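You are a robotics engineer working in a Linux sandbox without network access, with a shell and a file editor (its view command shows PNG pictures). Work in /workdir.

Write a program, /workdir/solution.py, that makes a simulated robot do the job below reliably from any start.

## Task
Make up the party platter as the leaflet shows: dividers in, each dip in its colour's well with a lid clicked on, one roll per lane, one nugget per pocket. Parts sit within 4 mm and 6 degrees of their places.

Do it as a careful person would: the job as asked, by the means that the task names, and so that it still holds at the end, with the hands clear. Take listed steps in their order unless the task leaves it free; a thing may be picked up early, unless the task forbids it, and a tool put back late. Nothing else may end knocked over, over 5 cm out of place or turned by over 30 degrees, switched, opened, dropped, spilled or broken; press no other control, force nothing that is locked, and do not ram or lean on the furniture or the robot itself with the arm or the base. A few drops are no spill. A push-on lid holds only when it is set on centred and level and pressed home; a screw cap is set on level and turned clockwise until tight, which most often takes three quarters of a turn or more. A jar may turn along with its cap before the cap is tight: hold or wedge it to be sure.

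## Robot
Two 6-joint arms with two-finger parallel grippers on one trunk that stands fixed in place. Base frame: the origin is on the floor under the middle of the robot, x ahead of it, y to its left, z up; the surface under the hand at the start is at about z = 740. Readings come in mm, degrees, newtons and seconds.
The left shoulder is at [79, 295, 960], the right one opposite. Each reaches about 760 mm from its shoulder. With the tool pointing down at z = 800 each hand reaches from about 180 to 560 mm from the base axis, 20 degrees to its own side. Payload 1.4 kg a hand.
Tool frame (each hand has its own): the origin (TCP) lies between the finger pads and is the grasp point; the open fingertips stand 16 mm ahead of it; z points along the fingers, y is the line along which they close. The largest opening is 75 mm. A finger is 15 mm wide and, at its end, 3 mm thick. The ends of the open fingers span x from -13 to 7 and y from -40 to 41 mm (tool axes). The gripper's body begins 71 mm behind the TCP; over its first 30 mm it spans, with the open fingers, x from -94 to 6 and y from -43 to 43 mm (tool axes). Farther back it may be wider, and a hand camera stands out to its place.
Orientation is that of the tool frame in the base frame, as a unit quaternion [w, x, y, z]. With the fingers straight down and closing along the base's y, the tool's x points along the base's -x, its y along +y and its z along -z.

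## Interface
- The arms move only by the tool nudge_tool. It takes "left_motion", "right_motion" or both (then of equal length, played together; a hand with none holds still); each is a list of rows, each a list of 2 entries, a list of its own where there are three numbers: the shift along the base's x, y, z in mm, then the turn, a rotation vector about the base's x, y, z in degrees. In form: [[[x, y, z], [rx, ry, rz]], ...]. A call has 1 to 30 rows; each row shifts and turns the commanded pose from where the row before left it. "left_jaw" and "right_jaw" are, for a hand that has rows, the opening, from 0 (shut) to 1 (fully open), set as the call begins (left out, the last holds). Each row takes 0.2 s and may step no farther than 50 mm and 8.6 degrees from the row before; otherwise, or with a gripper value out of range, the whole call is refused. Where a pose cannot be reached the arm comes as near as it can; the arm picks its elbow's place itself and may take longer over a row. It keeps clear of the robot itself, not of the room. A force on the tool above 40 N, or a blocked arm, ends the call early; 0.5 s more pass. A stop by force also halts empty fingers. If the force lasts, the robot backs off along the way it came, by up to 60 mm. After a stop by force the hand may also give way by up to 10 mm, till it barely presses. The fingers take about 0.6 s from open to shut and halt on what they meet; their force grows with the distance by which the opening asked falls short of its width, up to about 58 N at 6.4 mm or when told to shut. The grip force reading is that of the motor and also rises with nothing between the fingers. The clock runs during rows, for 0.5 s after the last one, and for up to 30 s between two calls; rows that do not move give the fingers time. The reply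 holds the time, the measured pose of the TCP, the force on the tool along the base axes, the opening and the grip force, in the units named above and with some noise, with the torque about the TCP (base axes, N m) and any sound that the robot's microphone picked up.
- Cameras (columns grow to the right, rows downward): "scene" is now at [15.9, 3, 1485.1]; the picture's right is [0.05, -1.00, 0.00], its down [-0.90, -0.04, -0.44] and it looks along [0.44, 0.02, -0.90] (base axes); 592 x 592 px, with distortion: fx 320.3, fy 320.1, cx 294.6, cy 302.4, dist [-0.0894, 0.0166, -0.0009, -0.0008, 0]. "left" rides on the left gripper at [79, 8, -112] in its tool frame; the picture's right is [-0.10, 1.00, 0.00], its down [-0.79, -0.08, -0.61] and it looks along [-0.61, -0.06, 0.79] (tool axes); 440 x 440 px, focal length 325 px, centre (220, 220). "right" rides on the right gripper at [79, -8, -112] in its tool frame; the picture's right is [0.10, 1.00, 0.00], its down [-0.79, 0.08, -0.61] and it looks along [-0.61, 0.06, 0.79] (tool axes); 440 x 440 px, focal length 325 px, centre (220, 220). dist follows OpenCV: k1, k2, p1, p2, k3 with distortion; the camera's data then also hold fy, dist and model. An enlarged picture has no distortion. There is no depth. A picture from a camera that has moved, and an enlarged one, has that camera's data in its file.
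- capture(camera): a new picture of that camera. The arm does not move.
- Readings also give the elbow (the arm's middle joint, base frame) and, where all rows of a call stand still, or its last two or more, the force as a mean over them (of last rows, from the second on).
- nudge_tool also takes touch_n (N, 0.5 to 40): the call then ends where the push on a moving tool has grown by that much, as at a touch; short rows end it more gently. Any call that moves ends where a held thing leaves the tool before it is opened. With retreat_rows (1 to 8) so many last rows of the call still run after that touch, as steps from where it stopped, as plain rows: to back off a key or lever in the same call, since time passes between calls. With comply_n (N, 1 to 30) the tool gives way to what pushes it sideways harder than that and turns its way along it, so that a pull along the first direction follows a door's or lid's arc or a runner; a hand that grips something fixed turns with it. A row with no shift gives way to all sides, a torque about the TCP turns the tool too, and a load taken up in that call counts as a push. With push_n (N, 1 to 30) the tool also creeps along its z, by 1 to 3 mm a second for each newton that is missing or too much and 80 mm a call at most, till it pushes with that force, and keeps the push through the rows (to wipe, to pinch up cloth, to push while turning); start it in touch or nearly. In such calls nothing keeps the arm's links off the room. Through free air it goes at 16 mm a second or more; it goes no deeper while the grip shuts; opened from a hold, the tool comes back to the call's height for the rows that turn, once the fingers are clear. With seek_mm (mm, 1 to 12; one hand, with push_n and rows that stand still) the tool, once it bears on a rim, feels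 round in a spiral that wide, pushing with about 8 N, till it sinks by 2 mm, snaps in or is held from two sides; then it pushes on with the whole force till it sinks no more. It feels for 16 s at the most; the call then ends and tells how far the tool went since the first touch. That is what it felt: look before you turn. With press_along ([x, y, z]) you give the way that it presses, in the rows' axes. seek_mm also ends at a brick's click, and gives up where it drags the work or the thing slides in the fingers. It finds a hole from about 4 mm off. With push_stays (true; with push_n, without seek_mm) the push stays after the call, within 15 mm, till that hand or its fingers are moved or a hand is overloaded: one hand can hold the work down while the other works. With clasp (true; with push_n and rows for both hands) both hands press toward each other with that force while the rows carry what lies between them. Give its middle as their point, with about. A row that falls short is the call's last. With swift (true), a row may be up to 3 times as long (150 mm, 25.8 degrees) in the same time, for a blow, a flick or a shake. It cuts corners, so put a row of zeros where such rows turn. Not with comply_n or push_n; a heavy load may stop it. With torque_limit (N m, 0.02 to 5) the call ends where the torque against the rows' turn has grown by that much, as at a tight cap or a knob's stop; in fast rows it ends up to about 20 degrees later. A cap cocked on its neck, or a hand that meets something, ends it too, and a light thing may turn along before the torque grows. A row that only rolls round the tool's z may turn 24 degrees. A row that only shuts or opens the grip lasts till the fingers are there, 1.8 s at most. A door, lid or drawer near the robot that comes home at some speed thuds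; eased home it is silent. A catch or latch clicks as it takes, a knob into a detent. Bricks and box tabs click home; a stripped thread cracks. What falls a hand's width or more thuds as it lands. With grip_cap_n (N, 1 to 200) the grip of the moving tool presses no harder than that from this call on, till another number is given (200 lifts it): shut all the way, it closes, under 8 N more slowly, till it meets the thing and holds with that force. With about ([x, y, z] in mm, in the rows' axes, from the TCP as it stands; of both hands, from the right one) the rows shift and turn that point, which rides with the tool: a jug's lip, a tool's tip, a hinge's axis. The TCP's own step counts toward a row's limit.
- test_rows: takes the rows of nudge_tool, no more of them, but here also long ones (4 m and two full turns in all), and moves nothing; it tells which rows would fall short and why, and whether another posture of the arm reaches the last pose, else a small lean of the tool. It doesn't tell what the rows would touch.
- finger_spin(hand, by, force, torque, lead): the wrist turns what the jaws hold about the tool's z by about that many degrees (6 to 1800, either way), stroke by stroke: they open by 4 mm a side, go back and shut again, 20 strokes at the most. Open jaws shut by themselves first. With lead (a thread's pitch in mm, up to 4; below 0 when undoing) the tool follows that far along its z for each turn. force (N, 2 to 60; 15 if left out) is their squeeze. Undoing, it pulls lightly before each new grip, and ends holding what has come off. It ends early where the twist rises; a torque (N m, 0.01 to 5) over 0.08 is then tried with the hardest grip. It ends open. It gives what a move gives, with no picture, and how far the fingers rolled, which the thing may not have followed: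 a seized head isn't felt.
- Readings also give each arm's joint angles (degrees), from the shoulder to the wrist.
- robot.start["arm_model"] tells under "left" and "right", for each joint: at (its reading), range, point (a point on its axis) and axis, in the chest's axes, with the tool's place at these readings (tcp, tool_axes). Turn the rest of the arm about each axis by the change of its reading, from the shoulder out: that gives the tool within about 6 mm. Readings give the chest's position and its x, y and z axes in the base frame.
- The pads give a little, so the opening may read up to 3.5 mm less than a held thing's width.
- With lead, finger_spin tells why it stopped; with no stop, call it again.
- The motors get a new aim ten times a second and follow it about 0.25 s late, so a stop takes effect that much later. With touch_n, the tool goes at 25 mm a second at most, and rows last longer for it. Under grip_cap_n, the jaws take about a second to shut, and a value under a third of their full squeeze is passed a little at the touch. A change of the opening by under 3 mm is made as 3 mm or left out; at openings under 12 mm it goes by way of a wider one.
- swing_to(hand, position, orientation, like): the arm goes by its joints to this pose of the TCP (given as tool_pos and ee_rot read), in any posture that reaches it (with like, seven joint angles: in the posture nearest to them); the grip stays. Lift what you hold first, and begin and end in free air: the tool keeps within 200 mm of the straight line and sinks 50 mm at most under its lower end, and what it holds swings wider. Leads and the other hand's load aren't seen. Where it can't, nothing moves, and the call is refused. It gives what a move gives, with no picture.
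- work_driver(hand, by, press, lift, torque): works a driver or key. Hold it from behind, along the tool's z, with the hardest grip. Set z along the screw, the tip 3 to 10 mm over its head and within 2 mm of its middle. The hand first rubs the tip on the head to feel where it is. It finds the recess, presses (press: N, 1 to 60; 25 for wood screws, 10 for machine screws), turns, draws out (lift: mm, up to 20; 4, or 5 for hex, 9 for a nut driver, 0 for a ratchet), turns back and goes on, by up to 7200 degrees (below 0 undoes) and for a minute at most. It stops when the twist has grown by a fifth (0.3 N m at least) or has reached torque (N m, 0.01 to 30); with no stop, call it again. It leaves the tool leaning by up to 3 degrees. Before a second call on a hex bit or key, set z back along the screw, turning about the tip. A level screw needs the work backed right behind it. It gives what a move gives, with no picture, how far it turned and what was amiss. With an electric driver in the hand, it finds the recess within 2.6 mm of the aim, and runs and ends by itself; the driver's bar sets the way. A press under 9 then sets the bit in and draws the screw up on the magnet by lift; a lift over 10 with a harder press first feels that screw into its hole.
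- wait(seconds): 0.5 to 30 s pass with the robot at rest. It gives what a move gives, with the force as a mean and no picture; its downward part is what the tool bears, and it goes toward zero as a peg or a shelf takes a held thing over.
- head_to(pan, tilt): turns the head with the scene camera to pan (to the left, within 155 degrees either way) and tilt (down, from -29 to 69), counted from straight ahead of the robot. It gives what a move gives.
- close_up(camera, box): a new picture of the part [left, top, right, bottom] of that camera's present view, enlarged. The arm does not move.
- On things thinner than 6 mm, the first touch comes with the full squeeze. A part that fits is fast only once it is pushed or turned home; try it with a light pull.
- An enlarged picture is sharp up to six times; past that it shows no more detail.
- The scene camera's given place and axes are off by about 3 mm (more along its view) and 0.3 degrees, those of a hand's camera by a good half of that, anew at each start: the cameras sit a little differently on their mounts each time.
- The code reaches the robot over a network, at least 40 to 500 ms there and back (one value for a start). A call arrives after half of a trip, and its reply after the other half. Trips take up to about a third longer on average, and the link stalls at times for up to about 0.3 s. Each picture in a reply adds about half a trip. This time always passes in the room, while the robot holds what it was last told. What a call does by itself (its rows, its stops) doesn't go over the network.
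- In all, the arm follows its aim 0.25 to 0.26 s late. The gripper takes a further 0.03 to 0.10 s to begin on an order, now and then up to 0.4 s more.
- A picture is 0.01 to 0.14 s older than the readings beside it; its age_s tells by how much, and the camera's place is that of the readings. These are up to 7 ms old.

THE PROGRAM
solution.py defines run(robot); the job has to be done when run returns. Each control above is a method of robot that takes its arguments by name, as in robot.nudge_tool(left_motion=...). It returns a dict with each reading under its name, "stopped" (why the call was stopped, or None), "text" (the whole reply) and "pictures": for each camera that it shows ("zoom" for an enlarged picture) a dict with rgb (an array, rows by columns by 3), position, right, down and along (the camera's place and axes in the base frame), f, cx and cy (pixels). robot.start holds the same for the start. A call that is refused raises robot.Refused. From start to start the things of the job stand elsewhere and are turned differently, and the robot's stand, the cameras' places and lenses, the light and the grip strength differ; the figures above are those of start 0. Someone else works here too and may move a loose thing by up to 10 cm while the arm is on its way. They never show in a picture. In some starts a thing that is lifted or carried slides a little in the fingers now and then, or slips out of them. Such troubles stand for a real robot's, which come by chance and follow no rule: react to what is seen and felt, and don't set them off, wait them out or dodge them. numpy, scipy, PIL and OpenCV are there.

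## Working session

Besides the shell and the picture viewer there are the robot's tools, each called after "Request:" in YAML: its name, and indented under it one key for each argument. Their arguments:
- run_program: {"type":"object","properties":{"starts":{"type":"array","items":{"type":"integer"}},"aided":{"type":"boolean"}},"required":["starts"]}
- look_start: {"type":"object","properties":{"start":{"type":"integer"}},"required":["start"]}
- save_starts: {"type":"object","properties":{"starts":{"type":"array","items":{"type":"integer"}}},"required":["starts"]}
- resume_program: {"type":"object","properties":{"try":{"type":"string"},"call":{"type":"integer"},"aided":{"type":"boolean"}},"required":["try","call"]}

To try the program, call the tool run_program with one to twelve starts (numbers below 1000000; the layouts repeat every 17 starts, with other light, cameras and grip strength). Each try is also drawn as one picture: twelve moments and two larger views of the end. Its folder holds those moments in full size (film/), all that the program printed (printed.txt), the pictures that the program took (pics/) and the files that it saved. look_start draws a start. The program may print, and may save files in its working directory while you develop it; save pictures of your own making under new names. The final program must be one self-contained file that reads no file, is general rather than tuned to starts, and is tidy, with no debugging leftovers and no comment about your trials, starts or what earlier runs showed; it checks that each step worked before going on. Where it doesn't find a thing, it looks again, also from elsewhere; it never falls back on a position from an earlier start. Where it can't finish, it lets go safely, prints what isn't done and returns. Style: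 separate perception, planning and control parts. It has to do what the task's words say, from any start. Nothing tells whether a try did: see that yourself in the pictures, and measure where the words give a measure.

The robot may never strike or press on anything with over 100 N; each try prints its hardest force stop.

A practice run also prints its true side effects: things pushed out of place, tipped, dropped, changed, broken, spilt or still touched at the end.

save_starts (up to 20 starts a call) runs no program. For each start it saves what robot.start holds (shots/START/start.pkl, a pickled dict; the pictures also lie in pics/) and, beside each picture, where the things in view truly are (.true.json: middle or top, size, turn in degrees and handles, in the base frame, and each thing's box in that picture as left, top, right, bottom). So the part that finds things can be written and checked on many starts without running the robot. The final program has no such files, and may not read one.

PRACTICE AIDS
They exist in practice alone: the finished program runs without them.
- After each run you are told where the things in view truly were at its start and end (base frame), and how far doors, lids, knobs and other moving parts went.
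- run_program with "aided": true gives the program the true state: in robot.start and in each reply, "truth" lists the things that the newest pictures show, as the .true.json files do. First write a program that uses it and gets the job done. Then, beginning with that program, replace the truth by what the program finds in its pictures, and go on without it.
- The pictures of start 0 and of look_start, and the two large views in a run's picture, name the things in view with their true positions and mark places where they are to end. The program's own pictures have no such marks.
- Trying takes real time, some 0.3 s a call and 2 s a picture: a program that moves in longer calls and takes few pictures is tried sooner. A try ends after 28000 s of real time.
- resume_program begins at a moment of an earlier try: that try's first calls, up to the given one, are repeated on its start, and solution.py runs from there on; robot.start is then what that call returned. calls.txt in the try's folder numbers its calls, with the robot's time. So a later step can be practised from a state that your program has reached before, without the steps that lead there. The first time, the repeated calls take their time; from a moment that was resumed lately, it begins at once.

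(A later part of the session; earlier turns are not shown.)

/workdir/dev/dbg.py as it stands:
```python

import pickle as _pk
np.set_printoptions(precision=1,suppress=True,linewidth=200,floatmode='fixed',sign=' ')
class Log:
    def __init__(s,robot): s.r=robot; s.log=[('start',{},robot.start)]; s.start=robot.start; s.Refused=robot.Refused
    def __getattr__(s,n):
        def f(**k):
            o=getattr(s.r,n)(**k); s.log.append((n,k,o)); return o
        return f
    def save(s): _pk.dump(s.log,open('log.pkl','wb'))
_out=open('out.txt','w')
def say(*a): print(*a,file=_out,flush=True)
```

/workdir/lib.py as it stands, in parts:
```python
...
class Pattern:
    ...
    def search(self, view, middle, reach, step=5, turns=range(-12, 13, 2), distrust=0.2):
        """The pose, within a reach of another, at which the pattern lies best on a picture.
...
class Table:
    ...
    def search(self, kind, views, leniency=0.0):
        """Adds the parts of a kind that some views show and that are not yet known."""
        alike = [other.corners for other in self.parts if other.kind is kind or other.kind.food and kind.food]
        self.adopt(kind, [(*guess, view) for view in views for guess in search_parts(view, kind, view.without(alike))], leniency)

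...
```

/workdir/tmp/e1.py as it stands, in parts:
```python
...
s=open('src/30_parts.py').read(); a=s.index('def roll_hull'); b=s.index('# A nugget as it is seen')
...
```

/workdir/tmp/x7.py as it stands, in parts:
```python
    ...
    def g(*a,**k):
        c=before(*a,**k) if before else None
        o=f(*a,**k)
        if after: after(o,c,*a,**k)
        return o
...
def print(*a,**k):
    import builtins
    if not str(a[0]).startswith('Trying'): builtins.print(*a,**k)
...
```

```bash
cd /workdir/dev && cat slips2.py | head -30; cat > t16.py <<'E'
import glob,re,numpy as np
rows=[]
for f in sorted(glob.glob('/workdir/runs/03[5-9]*/out.txt')+glob.glob('/workdir/runs/04[4-9]*/out.txt')):
    for b in re.split(r'\n(?=#\d+ t\d+ MOVE)',open(f).read()):
        m=re.match(r'#(\d+) t\d+ MOVE . roll\((\d+),(-?\d+)\).* c([\d.]+) y\S+ t(\S+) l(\S+) a(\S+) g(\d+)/(\d+)',b); s=re.search(r'shut ([\d.]+) ([\d.]+)',b)
        if not(m and s): continue
        h=re.search(r'held #\d+ \[(.*?)\]',b); hv=np.array(h.group(1).split(),float) if h else np.zeros(6)
        rows.append((f.split('/')[-2],int(m.group(1)),abs(int(m.group(7))),abs(int(m.group(6))),int(m.group(5)),int(m.group(9)),float(s.group(1)),float(s.group(2)),'left the tool' in b or 'slipped' in b,'missed' in b,hv[4],hv[0]))
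print(len(rows))
for lo,hi in ((0,8),(8,22),(22,40)):
    for firm in (0,1):
        r=[x for x in rows if lo<=x[2]<hi and (x[6]<24.2)==firm]
        if r: print(lo,hi,'firm' if firm else 'soft',len(r),'slips',sum(x[8] for x in r),'force',np.percentile([x[7] for x in r],[0,50,100]),'pitch',np.percentile([abs(x[10]) for x in r],[50,90,100]).round(1))
for x in rows:
    if x[2]>=8 or x[6]<24.2: print(x)
E
python3 t16.py | cut -c1-120
```

```text
import glob,sys,re,collections
C=collections.defaultdict(lambda:[0,0])
for d in sorted(glob.glob('/workdir/runs/02[0-8]*')+glob.glob('/workdir/runs/03[3-9]*')+glob.glob('/workdir/runs/04*')):
    m=None
    try: f=open(d+'/out.txt')
    except: continue
    for l in f:
        if 'MOVE' in l: m=re.search(r'MOVE (\w) (\w+).* y(\S+) t(\S+) l(\S+) a(\S+) g(\d+)/(\d+)/(\d+)',l); new=1
        if not m or m[2]!='nugget' or m[7]=='0': continue
        key=('lean',abs(int(m[5])),'skew',abs((int(m[3])+90)%180-90)//30*30,'tilt>40' if int(m[4])>40 else '')
        if new and (l.startswith('  down') and 'JAM' not in l): C[key][0]+=1; new=0
        if 'SETBACK' in l and ('left the tool' in l or 'slipped' in l or 'missed' in l): C[key][1]+=1
for k in sorted(C): print(k,C[k])
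310
0 8 soft 189 slips 5 force [1.1 2.1 4.1] pitch [0.3 1.3 2.6]
0 8 firm 99 slips 0 force [1.5 5.2 7. ] pitch [0.3 1.7 2.5]
8 22 soft 6 slips 1 force [1.3  2.05 2.4 ] pitch [0.6 1.  1.1]
8 22 firm 10 slips 0 force [2.4  4.95 6.7 ] pitch [0.4 1.9 2.4]
22 40 soft 5 slips 1 force [1.8 3.1 3.9] pitch [0.2 0.8 1.1]
22 40 firm 1 slips 0 force [3.1 3.1 3.1] pitch [1.8 1.8 1.8]
('035_start62', 309, 0, 0, 0, 44, 23.0, 6.2, False, False, np.float64(0.1), np.float64(0.7))
('035_start62', 408, 0, 0, 0, 44, 23.4, 4.7, False, False, np.float64(-0.0), np.float64(-1.1))
('035_start63', 321, 0, 0, 0, 44, 23.4, 5.0, False, False, np.float64(0.2), np.float64(1.3))
('035_start63', 346, 0, 0, 0, 44, 23.4, 5.4, False, False, np.float64(0.2), np.float64(-3.0))
('035_start63', 372, 0, 0, 0, 44, 23.4, 5.1, False, False, np.float64(0.6), np.float64(-2.6))
('035_start63', 397, 0, 0, 0, 44, 24.1, 3.9, False, False, np.float64(0.3), np.float64(-1.6))
('035_start64', 349, 0, 0, 0, 44, 23.5, 5.1, False, False, np.float64(0.1), np.float64(-2.3))
('035_start64', 374, 0, 0, 0, 44, 23.7, 4.8, False, False, np.float64(1.6), np.float64(-0.6))
('035_start64', 423, 0, 0, 0, 44, 23.3, 5.2, False, False, np.float64(1.7), np.float64(-0.9))
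('035_start64', 447, 30, 12, 0, 37, 24.1, 3.1, False, False, np.float64(1.8), np.float64(-1.6))
('035_start65', 364, 0, 0, 0, 44, 23.4, 4.8, False, False, np.float64(1.4), np.float64(0.6))
('035_start65', 388, 0, 0, 0, 44, 23.4, 4.8, False, False, np.float64(1.6), np.float64(-0.9))
('035_start65', 438, 0, 0, 0, 44, 23.4, 5.2, False, False, np.float64(-0.1), np.float64(-2.6))
('035_start65', 470, 0, 0, 0, 35, 17.3, 5.3, False, True, np.float64(0.0), np.float64(0.0))
('035_start65', 495, 0, 6, 0, 34, 18.6, 5.0, False, True, np.float64(0.0), np.float64(0.0))
('035_start65', 546, 14, 12, 0, 34, 20.2, 2.4, False, False, np.float64(0.8), np.float64(7.1))
('035_start66', 488, 14, 6, 0, 43, 25.7, 2.2, False, False, np.float64(-1.0), np.float64(-1.5))
('035_start67', 453, 14, 0, 0, 44, 25.8, 2.4, False, False, np.float64(-0.6), np.float64(0.8))
('035_start68', 396, 0, 0, 0, 44, 23.7, 5.0, False, False, np.float64(0.4), np.float64(-1.9))
('035_start71', 641, 4, 12, 20, 43, 22.8, 5.7, False, False, np.float64(0.8), np.float64(0.1))
('035_start75', 419, 0, 0, 0, 44, 23.3, 5.4, False, False, np.float64(0.1), np.float64(-2.4))
('035_start75', 443, 8, 0, 40, 44, 23.3, 5.3, False, False, np.float64(0.4), np.float64(0.9))
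('035_start75', 467, 0, 0, 0, 35, 23.3, 4.5, False, False, np.float64(0.6), np.float64(0.9))
('035_start76', 338, 0, 0, 0, 44, 23.0, 6.4, False, False, np.float64(0.2), np.float64(-0.9))
('035_start76', 414, 0, 0, 0, 44, 23.8, 4.8, False, False, np.float64(0.8), np.float64(-0.7))
('035_start76', 439, 0, 0, 0, 44, 20.9, 6.2, False, False, np.float64(0.2), np.float64(-1.6))
('035_start76', 464, 15, 6, 0, 34, 22.3, 2.5, False, False, np.float64(0.3), np.float64(-4.2))
('036_start25', 56, 0, 6, 0, 37, 23.2, 5.1, False, False, np.float64(-0.8), np.float64(-0.3))
('036_start42', 93, 0, 6, 0, 43, 22.7, 5.5, False, False, np.float64(0.3), np.float64(-0.0))
('036_start76', 49, 0, 24, 0, 44, 22.0, 1.6, False, False, np.float64(0.2), np.float64(-1.1))
('036_start8', 55, 2, 6, -10, 43, 24.0, 1.5, False, False, np.float64(-0.2), np.float64(1.2))
('036_start9', 49, 0, 0, 0, 44, 23.7, 5.4, False, False, np.float64(-0.4), np.float64(1.1))
('037_start110', 50, 0, 6, 0, 37, 23.4, 5.4, False, False, np.float64(-0.1), np.float64(-0.6))
('037_start42', 49, 0, 24, 0, 44, 22.6, 1.7, False, False, np.float64(0.1), np.float64(-1.3))
('037_start59', 49, 0, 6, 0, 37, 23.1, 4.8, False, False, np.float64(-0.7), np.float64(-0.8))
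('037_start93', 50, 0, 6, 0, 37, 22.1, 4.8, False, False, np.float64(0.1), np.float64(-1.2))
('038_start144', 386, 0, 0, 0, 44, 23.4, 5.1, False, False, np.float64(0.3), np.float64(-2.8))
('038_start144', 453, 0, 0, 0, 38, 23.4, 5.5, False, False, np.float64(-0.1), np.float64(-0.3))
('038_start144', 495, 0, 6, 0, 43, 23.4, 2.7, False, False, np.float64(-0.8), np.float64(0.1))
('038_start144', 523, 2, 12, -10, 34, 22.6, 5.0, False, False, np.float64(1.9), np.float64(-0.9))
('038_start85', 399, 0, 0, 0, 44, 22.7, 6.0, False, False, np.float64(0.0), np.float64(-0.5))
('038_start85', 485, 34, 6, -20, 43, 24.4, 3.9, False, False, np.float64(-0.4), np.float64(1.7))
('038_start86', 436, 0, 0, 0, 44, 23.2, 5.6, False, False, np.float64(0.1), np.float64(-3.4))
('038_start86', 460, 5, 0, 30, 44, 23.4, 5.4, False, False, np.float64(0.1), np.float64(-0.1))
('038_start87', 342, 0, 0, 0, 44, 23.3, 5.5, False, False, np.float64(-0.1), np.float64(-0.6))
('038_start87', 464, 0, 12, 0, 43, 22.9, 5.1, False, False, np.float64(1.4), np.float64(0.2))
('038_start89', 327, 0, 0, 0, 44, 23.5, 5.1, False, False, np.float64(-0.1), np.float64(-1.8))
('038_start89', 378, 0, 0, 0, 44, 23.5, 5.4, False, False, np.float64(2.2), np.float64(-0.0))
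('038_start89', 427, 3, 0, -20, 44, 23.5, 5.9, False, False, np.float64(-0.3), np.float64(-0.1))
('038_start89', 455, 18, 6, -20, 43, 23.5, 5.2, False, False, np.float64(0.5), np.float64(-0.7))
('038_start90', 318, 0, 0, 0, 44, 23.4, 6.0, False, False, np.float64(-0.1), np.float64(-0.5))
('038_start90', 415, 0, 0, 0, 44, 23.0, 2.0, False, False, np.float64(-0.2), np.float64(-0.8))
('038_start90', 495, 0, 0, 0, 44, 23.4, 5.1, False, False, np.float64(-0.2), np.float64(0.1))
('038_start91', 376, 0, 0, 0, 44, 23.2, 6.6, False, False, np.float64(2.4), np.float64(-0.3))
('038_start91', 475, 4, 6, 20, 43, 22.7, 5.9, False, False, np.float64(-0.6), np.float64(-1.0))
('038_start91', 501, 30, 6, 0, 43, 24.4, 3.1, False, False, np.float64(0.1), np.float64(5.5))
('038_start91', 526, 0, 0, 0, 35, 23.4, 4.4, False, False, np.float64(0.2), np.float64(1.5))
('038_start91', 554, 0, 0, 0, 35, 23.6, 4.8, False, False, np.float64(-0.7), np.float64(1.4))
('038_start94', 389, 0, 0, 0, 44, 23.3, 6.0, False, False, np.float64(0.4), np.float64(-0.9))
('038_start94', 413, 0, 0, 0, 44, 23.5, 4.9, False, False, np.float64(-0.1), np.float64(-1.4))
('038_start95', 366, 0, 0, 0, 44, 23.2, 6.1, False, False, np.float64(0.0), np.float64(-1.9))
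('038_start95', 391, 0, 0, 0, 44, 23.5, 6.3, False, False, np.float64(0.3), np.float64(-1.8))
('038_start98', 415, 0, 12, 0, 34, 23.0, 5.1, False, False, np.float64(0.0), np.float64(1.3))
('038_start98', 440, 0, 0, 0, 44, 23.0, 6.4, False, False, np.float64(1.6), np.float64(-0.8))
('038_start98', 466, 27, 6, -10, 43, 25.0, 3.7, False, False, np.float64(0.2), np.float64(-1.4))
('039_start146', 338, 0, 6, 0, 43, 23.2, 4.7, False, False, np.float64(2.0), np.float64(-0.2))
('039_start146', 364, 14, 0, 0, 44, 25.8, 1.3, False, False, np.float64(0.1), np.float64(0.3))
('039_start146', 467, 7, 6, 40, 43, 23.2, 5.2, False, False, np.float64(-0.6), np.float64(1.3))
('039_start146', 495, 0, 0, 0, 44, 23.4, 5.0, False, False, np.float64(0.7), np.float64(-1.3))
('039_start153', 362, 0, 0, 0, 44, 24.1, 3.5, False, False, np.float64(-0.0), np.float64(-2.4))
('039_start153', 386, 0, 0, 0, 44, 23.4, 5.5, False, False, np.float64(-0.1), np.float64(-0.9))
('039_start153', 411, 0, 0, 0, 44, 23.4, 5.0, False, False, np.float64(-0.1), np.float64(-2.3))
('039_start155', 673, 0, 0, 0, 44, 22.7, 6.0, False, False, np.float64(-0.0), np.float64(-1.6))
('039_start155', 820, 0, 0, 0, 44, 23.4, 5.2, False, False, np.float64(-0.1), np.float64(-1.5))
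('039_start158', 454, 17, 0, -10, 44, 25.6, 1.9, False, False, np.float64(0.7), np.float64(-0.6))
('039_start160', 316, 2, 0, -10, 44, 23.5, 4.7, False, False, np.float64(0.8), np.float64(0.4))
('039_start160', 368, 0, 0, 0, 44, 22.9, 7.0, False, False, np.float64(0.6), np.float64(-2.6))
('039_start160', 418, 22, 0, 40, 44, 26.0, 2.1, False, False, np.float64(1.1), np.float64(2.3))
('039_start160', 444, 0, 0, 0, 35, 23.1, 6.1, False, False, np.float64(-0.3), np.float64(0.9))
('039_start160', 474, 0, 6, 0, 34, 21.6, 6.3, False, False, np.float64(0.9), np.float64(-1.7))
('039_start161', 294, 0, 0, 0, 44, 23.4, 6.3, False, False, np.float64(-0.0), np.float64(-1.3))
('039_start161', 388, 0, 0, 0, 44, 23.6, 4.6, False, False, np.float64(-0.0), np.float64(1.4))
('039_start161', 429, 0, 0, 0, 44, 22.8, 6.9, False, False, np.float64(0.2), np.float64(-0.8))
('039_start161', 469, 0, 6, 0, 37, 23.2, 4.8, False, False, np.float64(-0.4), np.float64(0.2))
('039_start162', 319, 0, 0, 0, 44, 22.8, 5.6, False, False, np.float64(1.7), np.float64(-2.1))
('039_start162', 368, 0, 0, 0, 44, 23.4, 4.7, False, False, np.float64(-0.0), np.float64(-2.6))
('039_start162', 419, 0, 0, 0, 44, 22.9, 5.9, False, False, np.float64(-0.0), np.float64(-1.2))
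('039_start162', 459, 0, 0, 0, 44, 23.2, 5.4, False, False, np.float64(-0.2), np.float64(-0.4))
('039_start163', 315, 0, 6, 0, 43, 23.5, 5.3, False, False, np.float64(2.5), np.float64(-0.7))
('039_start163', 340, 0, 0, 0, 44, 23.5, 5.7, False, False, np.float64(1.7), np.float64(0.9))
('039_start163', 365, 0, 0, 0, 44, 23.5, 4.9, False, False, np.float64(0.1), np.float64(-0.2))
('039_start163', 391, 0, 0, 0, 44, 23.5, 5.1, False, False, np.float64(-0.4), np.float64(-1.5))
('039_start165', 479, 0, 0, 0, 44, 23.3, 5.0, False, False, np.float64(0.0), np.float64(-1.7))
('039_start165', 503, 0, 0, 0, 44, 23.5, 4.7, False, False, np.float64(0.2), np.float64(-2.3))
('039_start165', 528, 0, 0, 0, 44, 23.6, 4.9, False, False, np.float64(0.2), np.float64(-3.0))
('039_start168', 377, 14, 0, 0, 44, 25.7, 1.7, False, False, np.float64(1.1), np.float64(-1.4))
('039_start168', 429, 0, 0, 0, 44, 23.6, 4.3, False, False, np.float64(-0.3), np.float64(-1.5))
('039_start86', 306, 0, 0, 0, 44, 22.9, 7.0, False, False, np.float64(1.8), np.float64(-0.7))
('039_start86', 356, 0, 0, 0, 44, 23.6, 5.6, False, False, np.float64(-0.2), np.float64(-0.5))
('044_start200', 348, 0, 0, 0, 44, 23.5, 5.1, False, False, np.float64(-0.5), np.float64(-1.9))
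('044_start200', 374, 0, 0, 0, 44, 23.5, 5.4, False, False, np.float64(1.6), np.float64(0.6))
('044_start200', 449, 30, 12, 0, 43, 25.3, 1.8, True, False, np.float64(-0.0), np.float64(-0.2))
('044_start200', 478, 17, 6, 10, 34, 23.0, 3.9, False, False, np.float64(2.4), np.float64(4.1))
('044_start200', 806, 14, 6, 0, 34, 21.4, 6.7, False, False, np.float64(0.1), np.float64(-2.4))
('044_start200', 861, 0, 0, 0, 35, 23.2, 5.4, False, False, np.float64(-0.4), np.float64(0.8))
('044_start201', 412, 0, 0, 0, 44, 23.0, 6.1, False, False, np.float64(1.8), np.float64(0.7))
('044_start202', 374, 2, 0, 10, 44, 23.2, 6.0, False, False, np.float64(0.6), np.float64(-2.6))
('044_start203', 421, 0, 0, 0, 44, 23.5, 4.9, False, False, np.float64(-0.0), np.float64(-2.7))
('044_start203', 445, 14, 0, 0, 44, 23.5, 4.9, False, False, np.float64(-0.3), np.float64(-1.7))
('044_start204', 335, 0, 0, 0, 44, 23.5, 5.1, False, False, np.float64(0.2), np.float64(-1.9))
('044_start204', 385, 0, 0, 0, 44, 23.4, 5.6, False, False, np.float64(0.1), np.float64(-2.3))
('044_start204', 409, 0, 0, 0, 44, 23.4, 5.7, False, False, np.float64(0.1), np.float64(-2.1))
('044_start204', 474, 0, 18, 0, 44, 22.6, 4.5, False, False, np.float64(2.0), np.float64(-1.4))
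('044_start204', 500, 0, 0, 0, 44, 23.7, 4.8, False, False, np.float64(-0.3), np.float64(0.2))
('044_start205', 303, 0, 0, 0, 44, 22.8, 5.9, False, False, np.float64(1.7), np.float64(-1.5))
('044_start205', 426, 5, 0, 30, 44, 22.8, 5.3, False, False, np.float64(0.5), np.float64(-0.0))
('044_start207', 440, 19, 12, 20, 43, 22.8, 5.6, False, False, np.float64(0.8), np.float64(-0.4))
('044_start208', 330, 0, 0, 0, 44, 23.5, 5.2, False, False, np.float64(2.5), np.float64(-0.5))
('044_start208', 434, 15, 6, 0, 37, 23.3, 4.9, False, False, np.float64(-0.0), np.float64(0.8))
('044_start208', 461, 19, 6, -20, 43, 25.7, 2.2, True, False, np.float64(-0.1), np.float64(-0.9))
('044_start208', 487, 17, 6, -10, 43, 23.1, 5.0, False, False, np.float64(1.8), np.float64(-1.8))
```

```bash
cd /workdir && ls && ls src dev tmp | head -150 && wc -l src/* && cat build.sh
```

```text
build.sh
dev
lib.py
mont.py
out.txt
pics
runs
shots
solution.py
src
start0
tmp
dev:
a1.py
a2.py
a3.py
a4.py
a5.py
a6.py
a7.py
a8.py
c1.py
c2.py
c3.py
c4.py
c5.py
c6.py
c7.py
c8.py
d1.py
d2.py
d3.py
d4.py
d5.py
data.py
dbg.py
ds.py
e.py
e1.py
e2.py
e20.py
e21.py
e22.py
e23.py
e3.py
e4.py
ed.py
f1.py
f2.py
f3.py
f4.py
f5.py
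f6.py
f7.py
f8.py
g1.py
g2.py
h1.py
h2.py
h3.py
h4.py
h5.py
kin.py
l.py
mk.py
mont.py
n1.py
n10.py
n2.py
n3.py
n4.py
n5.py
n6.py
n7.py
n8.py
n9.py
p1.py
p2.py
p3.py
p4.py
p5.py
p6.py
p7.py
p8.py
p9.py
r.py
s.sh
slips.py
slips2.py
st.py
t1.py
t10.py
t11.py
t12.py
t13.py
t14.py
t16.py
t2.py
t3.py
t4.py
t5.py
t6.py
t7.py
t8.py
t9.py
trace.py
trk.py
u.sh
v.py
v1.py
v2.py
vis.py
w.py
w2.py
x0.py
x1.py
x10.py
x11.py
x12.py
x2.py
x3.py
x3a.py
x3b.py
x3c.py
x4.py
x5.py
x6.py
x7.py
x8.py
x9.py
y1.py
y10.py
y11.py
y2.py
y3.py
y4.py
y5.py
y6.py
y7.py
y8.py
y9.py

src:
10_geometry.py
20_robot.py
30_parts.py
40_views.py
50_platter.py
55_sight.py
57_furniture.py
60_table.py
65_cameras.py
70_room.py
75_moves.py
80_arm.py
85_handling.py
90_job.py

tmp:
D.pkl
F.pkl
H.npy
   142 src/10_geometry.py
   117 src/20_robot.py
   135 src/30_parts.py
   266 src/40_views.py
   159 src/50_platter.py
   219 src/55_sight.py
    54 src/57_furniture.py
   288 src/60_table.py
    44 src/65_cameras.py
   152 src/70_room.py
   318 src/75_moves.py
   145 src/80_arm.py
   296 src/85_handling.py
   217 src/90_job.py
  2552 total
#!/bin/bash
# build.sh -> lib.py (all of src) ; build.sh dev/x.py -> solution.py = lib + dev/dbg.py + x ; build.sh final -> solution.py = lib
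cd /workdir; cat src/*.py > lib.py
if [ "$1" = final ]; then cp lib.py solution.py; elif [ -n "$1" ]; then cat lib.py dev/dbg.py "$@" > solution.py; fi
```

```bash
cd /workdir && cat src/85*
```

```text
# ======================================================================================
# Control: taking, putting and pressing
# ======================================================================================

PARKED = np.array([-38.0, -8, 97, 72, 90, 0])


@dataclass
class Load:
    """A part in a hand."""
    move: Move
    taken: np.ndarray          # the part in the tool's frame, as it was gripped
    held: np.ndarray           # the same, as last seen
    origin: np.ndarray         # where it was taken from
    gap: float
    goal: np.ndarray           # in the frame of the platter, if it lies on that
    attempts: int = 0


class Hands:
    """Carries out single moves, one arm at a time, and checks each against the cameras and the readings."""
    SETTLE = 6                 # rows that it takes a hand to stand quite still
    GROPING = np.array([(0, 0, 0), (1.5, 0, 0), (0, 1.2, 0), (0, -1.2, 0), (-1.5, 0, 0), (0, 0, 0), (3, 0, 0), (-3, 0, 0)])

    def __init__(self, arms, table, cameras):
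        self.arms, self.table, self.cameras = arms, table, cameras
        self.load = None

    def other(self, arm):
        return next(other for other in self.arms.values() if other is not arm)

    # ---- through free air

    def outline(self, arm, gap):
        """Points of a hand and of what it holds, in the tool's frame."""
        points = hand_points(gap, gap)
        if self.load and self.load.move.hand == arm.hand:
            half = self.load.move.part.kind.half
            points = np.vstack([points, apply(self.load.held, surface(-half, half, 20))])
        return points

    def rise(self, arm):
        """Lifts a hand clear of the table; an arm that is nearly straight also draws it in."""
        for _ in range(4):
            tool = arm.pose
            lowest = apply(tool, self.outline(arm, arm.gap))[:, 2].min()
            if lowest > CARRY_HEIGHT - 12:
                return
            inward = unit((shoulder(arm.hand) - tool[:3, 3]) * [1, 1, 0])
            lines = [arm.line_to(shifted(hovering(tool, lowest), inward * pull)) for pull in (0, 15, 40)]
            arm.follow(next((line for line in lines if line[:, 2].min() > min(JOINT_LOW[2], arm.joints[2] - 1)), lines[-1]), 7)
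        raise Setback(f"the {arm.hand} hand does not come free")

    def go(self, arm, q, gap=None):
        if np.isnan(q).any():
            raise Setback(f"the {arm.hand} arm does not reach")
        self.rise(arm)
        room = Room(self.table, without=self.load.move.part if self.load else None)
        widest = max(arm.gap, gap or 0)
        for stops in ([q], [PARKED * [0.3, 1, 1, 1, 1, 1], q]):
            legs = [route(arm.model, room, start, end, self.outline(arm, widest), widest)
                    for start, end in zip([arm.joints, *stops], stops)]
            if all(leg is not None for leg in legs):
                return arm.follow(np.vstack(legs), 25 if self.load else 35, gap, self.SETTLE)
        raise Setback(f"the {arm.hand} arm finds no free way")

    def park(self, arm):
        if abs(arm.joints - PARKED).max() > 4:
            self.go(arm, PARKED)

    def travel(self, arm, tool, gap=None):
        self.park(self.other(arm))
        self.go(arm, arm.model.joints(tool), gap)

    def look_at(self, arm, target, yaw, tilt=0.0, distance=280.0):
        """A view of a point from the hand's camera, if the arm finds a pose for it."""
        tool = lookout(arm.model, Room(self.table), target, yaw, tilt, distance)
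        if tool is not None:
            self.travel(arm, tool, FULL_GAP)
            return self.cameras.capture(arm.hand)

    def watch(self, arm, target):
        """Puts a hand where it sees a point from its own side and leaves room for the other hand there."""
        room, side = Room(self.table), SIDE[arm.hand]
        room.fence(target[1] - side * 100, side)
        tool = lookout(arm.model, room, target + UP * 30, 90 * side, 10, 380)
        self.go(arm, PARKED if tool is None else arm.model.joints(tool), 0)

    # ---- the fingers

    def tip_room(self, tool, narrowest, widest):
        """How far the fingertips stay above the ground between two openings."""
        tips = apply(tool, np.vstack([finger_points(gap, gap + 2) for gap in np.arange(narrowest, max(widest, narrowest) + 1, 2)]))
        return (tips[:, 2] - self.table.ground(tips)).min()

    def clear_tips(self, arm, narrowest, widest, headroom=0.8):
        """Lifts a hand a little if its fingertips would scrape the ground."""
        for _ in range(2):
            lack = headroom - self.tip_room(arm.pose, narrowest, widest)
            if lack > 0:
                arm.glide(shifted(arm.pose, UP * min(lack + 0.7, 3)), 3)

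    def let_go(self, arm, gap):
        """Opens the fingers; where something holds them back, it eases off and tries a little higher."""
        self.clear_tips(arm, arm.gap, gap, 1.8 if self.load.move.part.kind.give else 0.8)
        arm.set_gap(gap)
        if arm.gap < gap - 3:
            arm.set_gap(arm.gap - 1)
            arm.glide(shifted(arm.pose, UP * 4), 3)
            arm.set_gap(gap)
        self.load = None

    # ---- taking

    def approach(self, move, leniency):
        """Brings the hand over a part and looks at it and its neighbours; tells whether it lies as thought."""
        arm, part, before = self.arms[move.hand], move.part, move.part.pose
        above = hovering(part.pose @ move.grip, part.corners[:, 2].min())
        self.travel(arm, above, move.pick_gap)
        view = self.cameras.capture(arm.hand)
        if view.clear(view.project(part.corners)).mean() < 0.4:
            view = self.look_at(arm, part.centre, 0, -30) or view
            self.travel(arm, above, move.pick_gap)
        if self.table.on_platter(part.pose):
            self.table.sight(view)
        fit = self.table.locate(part, [view], 9)
        if not convincing(part.kind, fit, leniency):
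            self.table.forget([part])
            self.table.false_leads.append(part.centre)
            raise Setback(f"the {part.kind.name} is not where it was")
        part.pose = fit.pose
        self.check_neighbours(part, view)
        if part.pose[:3, 0] @ before[:3, 0] < 0:
            move.turn_round()
            before = before @ frame(R=rz(180))
        return norm(difference(part.pose, before)[3:]) < 25

    def check_neighbours(self, part, view):
        doubtful = self.table.review([view], self.table.around(part, 110))
        if doubtful and self.table.review([self.cameras.close_up(part.centre + block([130, 130, 0]))], doubtful):
            raise Setback(f"something near the {part.kind.name} has been moved")

    def take(self, move):
        arm, part, kind = self.arms[move.hand], move.part, move.part.kind
        tool, tips = part.pose @ move.grip, [[0, 0, FINGER_TIP]]
        above = hovering(tool, part.corners[:, 2].min())
        arm.trim_gap(move.pick_gap)
        entry = part.corners[:, 2].max() - apply(tool, tips)[0, 2]
        if not arm.come_down(tool, way_out(tool), entry, tips, min((move.pick_gap - move.width) / 2 - 1, 2)):
            raise Setback(f"the fingers do not get down beside the {kind.name}")
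        leaning = abs(tool[2, 1]) > 0.3      # then the lower finger leaves the ground as it shuts
        self.clear_tips(arm, move.width - kind.give, move.width if leaning else move.pick_gap)
        try:
            arm.shut(kind.grip_force)
            if not (arm.grips and move.width - 8 < arm.gap < move.width + 3):
                raise Setback(f"the fingers missed the {kind.name}")
        except Setback:
            arm.set_gap(move.pick_gap)
            raise
        planned = inverse(move.grip)
        held = changed(planned, difference(inverse(arm.pose) @ part.pose, planned) * [1, 0, 1, 0, 1, 0])
        goal = inverse(self.table.platter) @ move.goal if self.table.on_platter(move.goal) else None
        self.load = Load(move, held, held, arm.pose @ held, arm.gap, goal)
        arm.back_off(shifted(arm.pose, (above - tool)[:3, 3]))

    def rake(self, move):
        """Draws a part along the table with the backs of the shut fingers."""
        arm, part = self.arms[move.hand], move.part
        tool, pull = part.pose @ move.grip, (move.goal - part.pose)[:3, 3] * [1, 1, 0]
        if not arm.come_down(tool, way_out(tool), 15, [[0, 0, FINGER_TIP]], 1.5):
            raise Setback(f"the fingers do not get down behind the {part.kind.name}")
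        arm.glide(shifted(tool, pull - UP * move.dip), 4)
        part.pose = shifted(part.pose, pull - 4 * unit(pull))
        arm.back_off(hovering(arm.pose, part.corners[:, 2].min()))

    def weigh_up_load(self, views):
        """Measures how the load lies in the hand; tells whether it is still there."""
        load, part, arm = self.load, self.load.move.part, self.arms[self.load.move.hand]
        tool = views[0].pose @ inverse(arm.model.mount)
        part.pose, kind = tool @ load.held, part.kind
        axes = np.kron(np.eye(2), tool[:3, :3])
        shape = squashed(kind, load.held[1, :3], load.move.width - arm.gap - PAD_GIVE) if kind.give else kind
        masks, doubt = [(view, self.table.hiding(view, part)) for view in views], axes @ IN_HAND[kind] @ axes.T
        fit = fit_part(shape, masks, tool @ load.taken, doubt, part.pose, 7)
        slid = fit_part(shape, masks, fit.pose, 4 * doubt, reach=10)
        if slid.matched > 1.2 * fit.matched and convincing(kind, slid, 0.3):
            fit, load.taken = slid, inverse(tool) @ slid.pose
        if convincing(kind, fit, 0.3):
            part.pose = fit.pose
        load.held = inverse(arm.pose) @ part.pose
        return arm.grips and abs(arm.gap - load.gap) < 12

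    def check_load(self):
        """Forgets a load that is no longer in the hand."""
        if self.load:
            arm = self.arms[self.load.move.hand]
            arm.call([arm.STILL] * 10)
            if not self.weigh_up_load([self.cameras.capture(arm.hand)]):
                self.table.forget([self.load.move.part])
                self.load = None

    # ---- putting

    def views_of(self, part, arm, on_platter):
        """A hand's view of a part. It sees too little of a divider: the other cameras add to that."""
        own = self.cameras.capture(arm.hand)
        if not on_platter:
            return [own]
        further = [self.cameras.capture(self.other(arm).hand), self.cameras.platter()] if part.kind is DIVIDER else []
        seen = self.table.sight_all([own, *further])
        if not seen and not self.table.sight(self.cameras.platter()):
            raise Setback("the platter is not where it was")
        return [own] + [view for view in seen if view is not own]

    def lower(self, goal):
        """Brings the load down to a pose; tells whether it got there."""
        kind, arm = self.load.move.part.kind, self.arms[self.load.move.hand]
        tool = goal @ inverse(self.load.held)
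        if kind.give:
            tool = shifted(tool, UP * np.clip(2.8 - self.tip_room(tool, arm.gap, arm.gap + 10), 0, 3))
        ends = apply(self.load.held, [(x * kind.half[0] * (not kind.round), 0, 0) for x in (-1, 1)])
        arm.come_down(tool, way_out(tool), kind.entry, ends, 0.9 if kind is DIVIDER else 1.3)
        if kind is DIVIDER and arm.JAMMED < arm.above(tool) < RING_TOP - FLOOR + 3:
            arm.feel_in()
        self.table.calibration.loosen_platter(0.25, 0.06)
        return arm.above(tool) < arm.JAMMED + 3 * kind.food

    def put(self, goal):
        """Sets the load down at a pose and draws the hand back."""
        load, part, arm = self.load, self.load.move.part, self.arms[self.load.move.hand]
        relative, on_platter = inverse(self.table.platter) @ goal, self.table.on_platter(goal)
        tool = goal @ inverse(load.held)
        lift = (hovering(tool, goal[2, 3] - part.kind.half[2]) - tool)[:3, 3]
        if part.kind is DIVIDER and on_platter:
            self.watch(self.other(arm), goal[:3, 3])
        else:
            self.park(self.other(arm))
        self.go(arm, arm.model.joints(shifted(tool, lift)))
        arm.heard = ""
        for aside in np.zeros((3, 3)) if part.kind.food else self.GROPING @ rz(heading(tool)).T:
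            part.pose = arm.pose @ load.held
            if not self.weigh_up_load(self.views_of(part, arm, on_platter)):
                raise Setback(f"the {part.kind.name} slipped out")
            goal = self.table.platter @ relative if on_platter else goal
            if self.lower(shifted(goal, aside)):
                break
            arm.back_off(shifted(goal @ inverse(load.held), lift), self.SETTLE)
        else:
            raise Setback(f"the {part.kind.name} does not go in")
        part.pose = arm.pose @ load.held
        self.let_go(arm, max(load.move.release_gap, arm.gap + 6))
        arm.back_off(shifted(arm.pose, lift), self.SETTLE)

    def check_put(self, move):
        """Sees where a part has come to rest."""
        arm, part, table = self.arms[move.hand], move.part, self.table
        views = self.views_of(part, arm, table.on_platter(part.pose))
        fit = table.locate(part, views, likely=table.resting(CUP, part.pose)[0] if part.kind is CUP else None)
        if not convincing(part.kind, fit, 0.2):
            raise Setback(f"the {part.kind.name} is not where it was put")
        part.pose = fit.pose
        self.check_neighbours(part, views[0])

    def press(self, lid, hand, tool):
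        """Presses a lid home with shut fingertips; tells whether it clicked."""
        arm, above = self.arms[hand], hovering(tool, lid.centre[2])
        self.travel(arm, above, 0)
        arm.heard = ""
        arm.come_down(shifted(tool, UP), UP, 2, [[0, 0, FINGER_TIP]], 2)
        for force in (12, 22, 30):
            if not arm.clicked:
                arm.push_down(force)
        arm.back_off(above)
        self.table.calibration.loosen_platter(0.25, 0.06)
        return arm.clicked

    def leave(self):
        """Sets down whatever is still held, back where it came from, and takes both hands away."""
        if self.load:
            with suppress(Setback):
                self.put(self.load.origin)
        if self.load:
            with suppress(Setback):
                self.set_down_here()
        for arm in self.arms.values():
            with suppress(Setback):
                self.park(arm)

    def set_down_here(self):
        arm = self.arms[self.load.move.hand]
        foot = apply(arm.pose, self.outline(arm, arm.gap))[:, 2].min()
        with suppress(Setback):
            arm.come_down(shifted(arm.pose, UP * (TABLE - foot)), UP, foot - TABLE, [[0, 0, 0]], np.inf)
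        self.let_go(arm, self.load.move.pick_gap)
```

```bash
cd /workdir && cat src/90*
```

```text
# ======================================================================================
# The job
# ======================================================================================

class Job:
    ALLOWED = np.array([4.0, 6.0])     # mm and degrees off a place
    TRIES_PER_PLACE = 6

    def __init__(self, robot):
        self.calibration = Calibration()
        self.table = Table(self.calibration)
        self.arms = {hand: Arm(robot, hand, self.calibration) for hand in SIDE}
        self.cameras = Cameras(robot, self.arms, self.table)
        self.hands = Hands(self.arms, self.table, self.cameras)
        self.steps_behind, self.setbacks, self.patience = set(), 0, 30

    # ---- looking

    def find_platter(self):
        """Gives a close view of the platter, after searching the whole table for it if need be."""
        view = self.cameras.platter()
        if self.table.sight(view):
            return view
        old = self.table.platter
        self.calibration.loosen_platter(10, 3, search_platter(self.cameras.overview()))
        self.table.carry_along(old)
        view = self.cameras.platter()
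        if not self.table.sight(view):
            raise Setback("the platter is not to be seen")
        return view

    def survey(self):
        """Brings the knowledge of the table up to date, from the scene camera."""
        table = self.table
        for arm in self.arms.values():
            self.hands.park(arm)
        held = self.hands.load and self.hands.load.move.part
        if held:
            held.pose = self.arms[self.hands.load.move.hand].pose @ self.hands.load.held
        views = [self.find_platter(), *self.cameras.sides()]
        table.forget(table.review(views, [part for part in table.parts if part is not held]))
        for kind in table.missing():
            table.search(kind, views)
        return views

    def search_closely(self, views):
        """Looks for missing parts with the hands' cameras, first where the scene camera sees least."""
        table = self.table
        spots = [(x, board[1, 3] + y) for x in (195, 640, 420) for y in (70, -70) for board in table.boards]
        for x, y in spots + [(x, table.platter[1, 3]) for x in (195, 400)]:
            left = y > table.platter[1, 3]
            if any(kind.food == left for kind in table.missing()) or table.missing() and x == 420:
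                arm = self.arms["left" if left else "right"]
                view = self.hands.look_at(arm, np.array([x, y, TABLE + 15]), 0, -30 if x < 300 else 0)
                views += [view] * bool(view)
                for kind in table.missing():
                    table.search(kind, views[-1:])
        if CUP in table.missing():
            table.search_fallen(views)
        for kind in table.missing():
            table.search(kind, views, leniency=0.3)

    def calibrate(self, arm):
        """Learns an arm's errors from views of the platter; they count only if it stayed in place."""
        for _ in range(3):
            before = copy.deepcopy(vars(self.calibration))
            centre = self.table.platter[:3, 3] + UP * 10
            bearing = np.arctan2(*(centre - shoulder(arm.hand))[1::-1]) / DEG
            views = (self.hands.look_at(arm, centre, bearing + yaw * SIDE[arm.hand], tilt, distance)
                     for yaw, tilt, distance in ((0, 0, 300), (55, 10, 250), (-50, 0, 300), (-10, -20, 300)))
            sights = sum(bool(view) and self.table.sight(view) for view in views)
            self.hands.park(arm)
            if self.table.sight(self.cameras.platter()) and sights >= 3:
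                return
            vars(self.calibration).update(before)
            self.survey()
        raise Setback(f"the {arm.hand} camera does not find the platter")

    def get_ready(self):
        table = self.table
        for arm in self.arms.values():
            arm.follow(np.linspace(arm.joints, PARKED, 12)[1:], 35, FULL_GAP)
        overview = self.cameras.overview()
        self.calibration.loosen_platter(10, 3, search_platter(overview))
        table.read_ring_colours(self.find_platter())
        table.boards, table.leaflet = search_furniture(overview, table.platter)
        for arm in self.arms.values():
            self.calibrate(arm)
        table.boards, table.leaflet = search_furniture(self.cameras.overview(), table.platter)
        table.boards = [BOARD_PATTERN.refine(view, board) for view, board in zip(self.cameras.sides(), table.boards)]
        self.search_closely(self.survey())
        table.clips = [table.resting(DIVIDER, divider.pose)[0] for divider in table.parts_of(DIVIDER)]

    # ---- doing

    def in_place(self, place, leniency=1.0):
        """Whether a place holds its part: with a good margin at no leniency, just within the allowance at full."""
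        part = self.table.occupant(place)
        limits = place.kind.near_enough + leniency * np.maximum(self.ALLOWED - place.kind.near_enough, 0)
        return bool(part) and self.table.suits(part, place) and all(self.table.miss(part, place) < limits)

    def seated(self, place):
        """Less margin will do after some tries, and once the job has gone on to a later step."""
        leniency = max(ramp(place.tries, 2, 5), 0.7 * (place.kind in self.steps_behind))
        return self.in_place(place, leniency) and not place.balked

    def done(self, place):
        return place.clicked if place.kind is LID else self.seated(place)

    def open_places(self, kind):
        places = self.table.places_of(kind)
        if kind is LID:
            places = [place for place, well in zip(places, self.table.places_of(CUP)) if self.in_place(well)]
        return [place for place in places if not self.done(place) and place.tries < self.TRIES_PER_PLACE]

    def advance(self, places):
        """Does one thing toward filling some places; tells whether there was any."""
        place, planner = places[0], Planner(self.table, self.setbacks)
        if place.kind is LID and self.seated(place):
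            lid = self.table.occupant(place)
            place.clicked = self.hands.press(lid, *planner.press(lid))
            place.balked = not place.clicked
            return True
        move = planner.next_move([place for place in places if not self.seated(place)])
        if not move:
            return False
        if self.hands.approach(move, 0.2 + 0.2 * ramp(self.setbacks, 2, 6)) and Planner(self.table).still_possible(move):
            self.carry_out(move)
        else:
            self.setbacks += 0.5
        return True

    def carry_out(self, move):
        if not move.width:
            self.hands.rake(move)
            self.search_closely(self.survey())
        elif move.place and self.seated(move.place) and not move.part.kind.food:
            move.place.tries += 1
        else:
            self.hands.take(move)
            if move.place:
                move.place.tries += 1
                move.place.balked = False
            self.deliver(move, move.goal)

    def deliver(self, move, goal):
        """Puts the load down; a lid may go home with that already."""
        self.hands.put(goal)
        if move.place and move.part.kind is LID:
            move.place.clicked = self.arms[move.hand].clicked
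        self.hands.check_put(move)

    def recover(self, setback):
        print("Trying anew:", setback)
        self.setbacks += 1
        self.hands.check_load()
        views = self.survey()
        if self.hands.load:
            self.unload(self.hands.load)
        else:
            self.search_closely(views)

    def unload(self, load):
        """Takes a load on to its place if it can still get there, or else back, or else to any free spot."""
        move, planner = load.move, Planner(self.table)
        goal = move.goal if load.goal is None else self.table.platter @ load.goal
        load.attempts += 1
        if load.attempts > 2 or not planner.still_reachable(move, goal):
            refuge = planner.refuge(move, load.held) if load.attempts > 3 else None
            goal = load.origin if refuge is None else refuge
        self.deliver(move, goal)

    def do_step(self, kind):
        """Works on the places of one kind until all are filled, or it runs out of tries or of moves."""
        self.setbacks, setback, idle = 0, None, 0
        for _ in range(6 * kind.count + 8):
            try:
                if setback:
                    self.recover(setback)
                elif not self.open_places(kind):
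                    self.survey()
                places, setback = self.open_places(kind), None
                if not places or idle == 3:
                    return
                if not self.advance(places):
                    idle += 1
                    raise Setback(f"no {kind.name} is found that can be put in")
            except Setback as error:
                setback, self.patience = error, self.patience - 1
                if not self.patience:
                    raise

    def work(self):
        self.get_ready()
        for _ in range(3):
            for kind, _ in LEAFLET_STEPS:
                if self.open_places(kind):
                    self.do_step(kind)
                self.steps_behind.add(kind)

    def report(self):
        undone = [place for place in self.table.places
                  if not (self.done(place) or place.kind is not LID and self.in_place(place))]
        for place in undone:
            print(f"Not done: {place.kind.name} {self.table.places_of(place.kind).index(place) + 1}")
        if not undone:
            print("The platter is made up.")


def run(robot):
    job = Job(robot)
    try:
        job.work()
    except Setback as setback:
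        print("Giving up:", setback)
    job.hands.leave()
    job.report()
```

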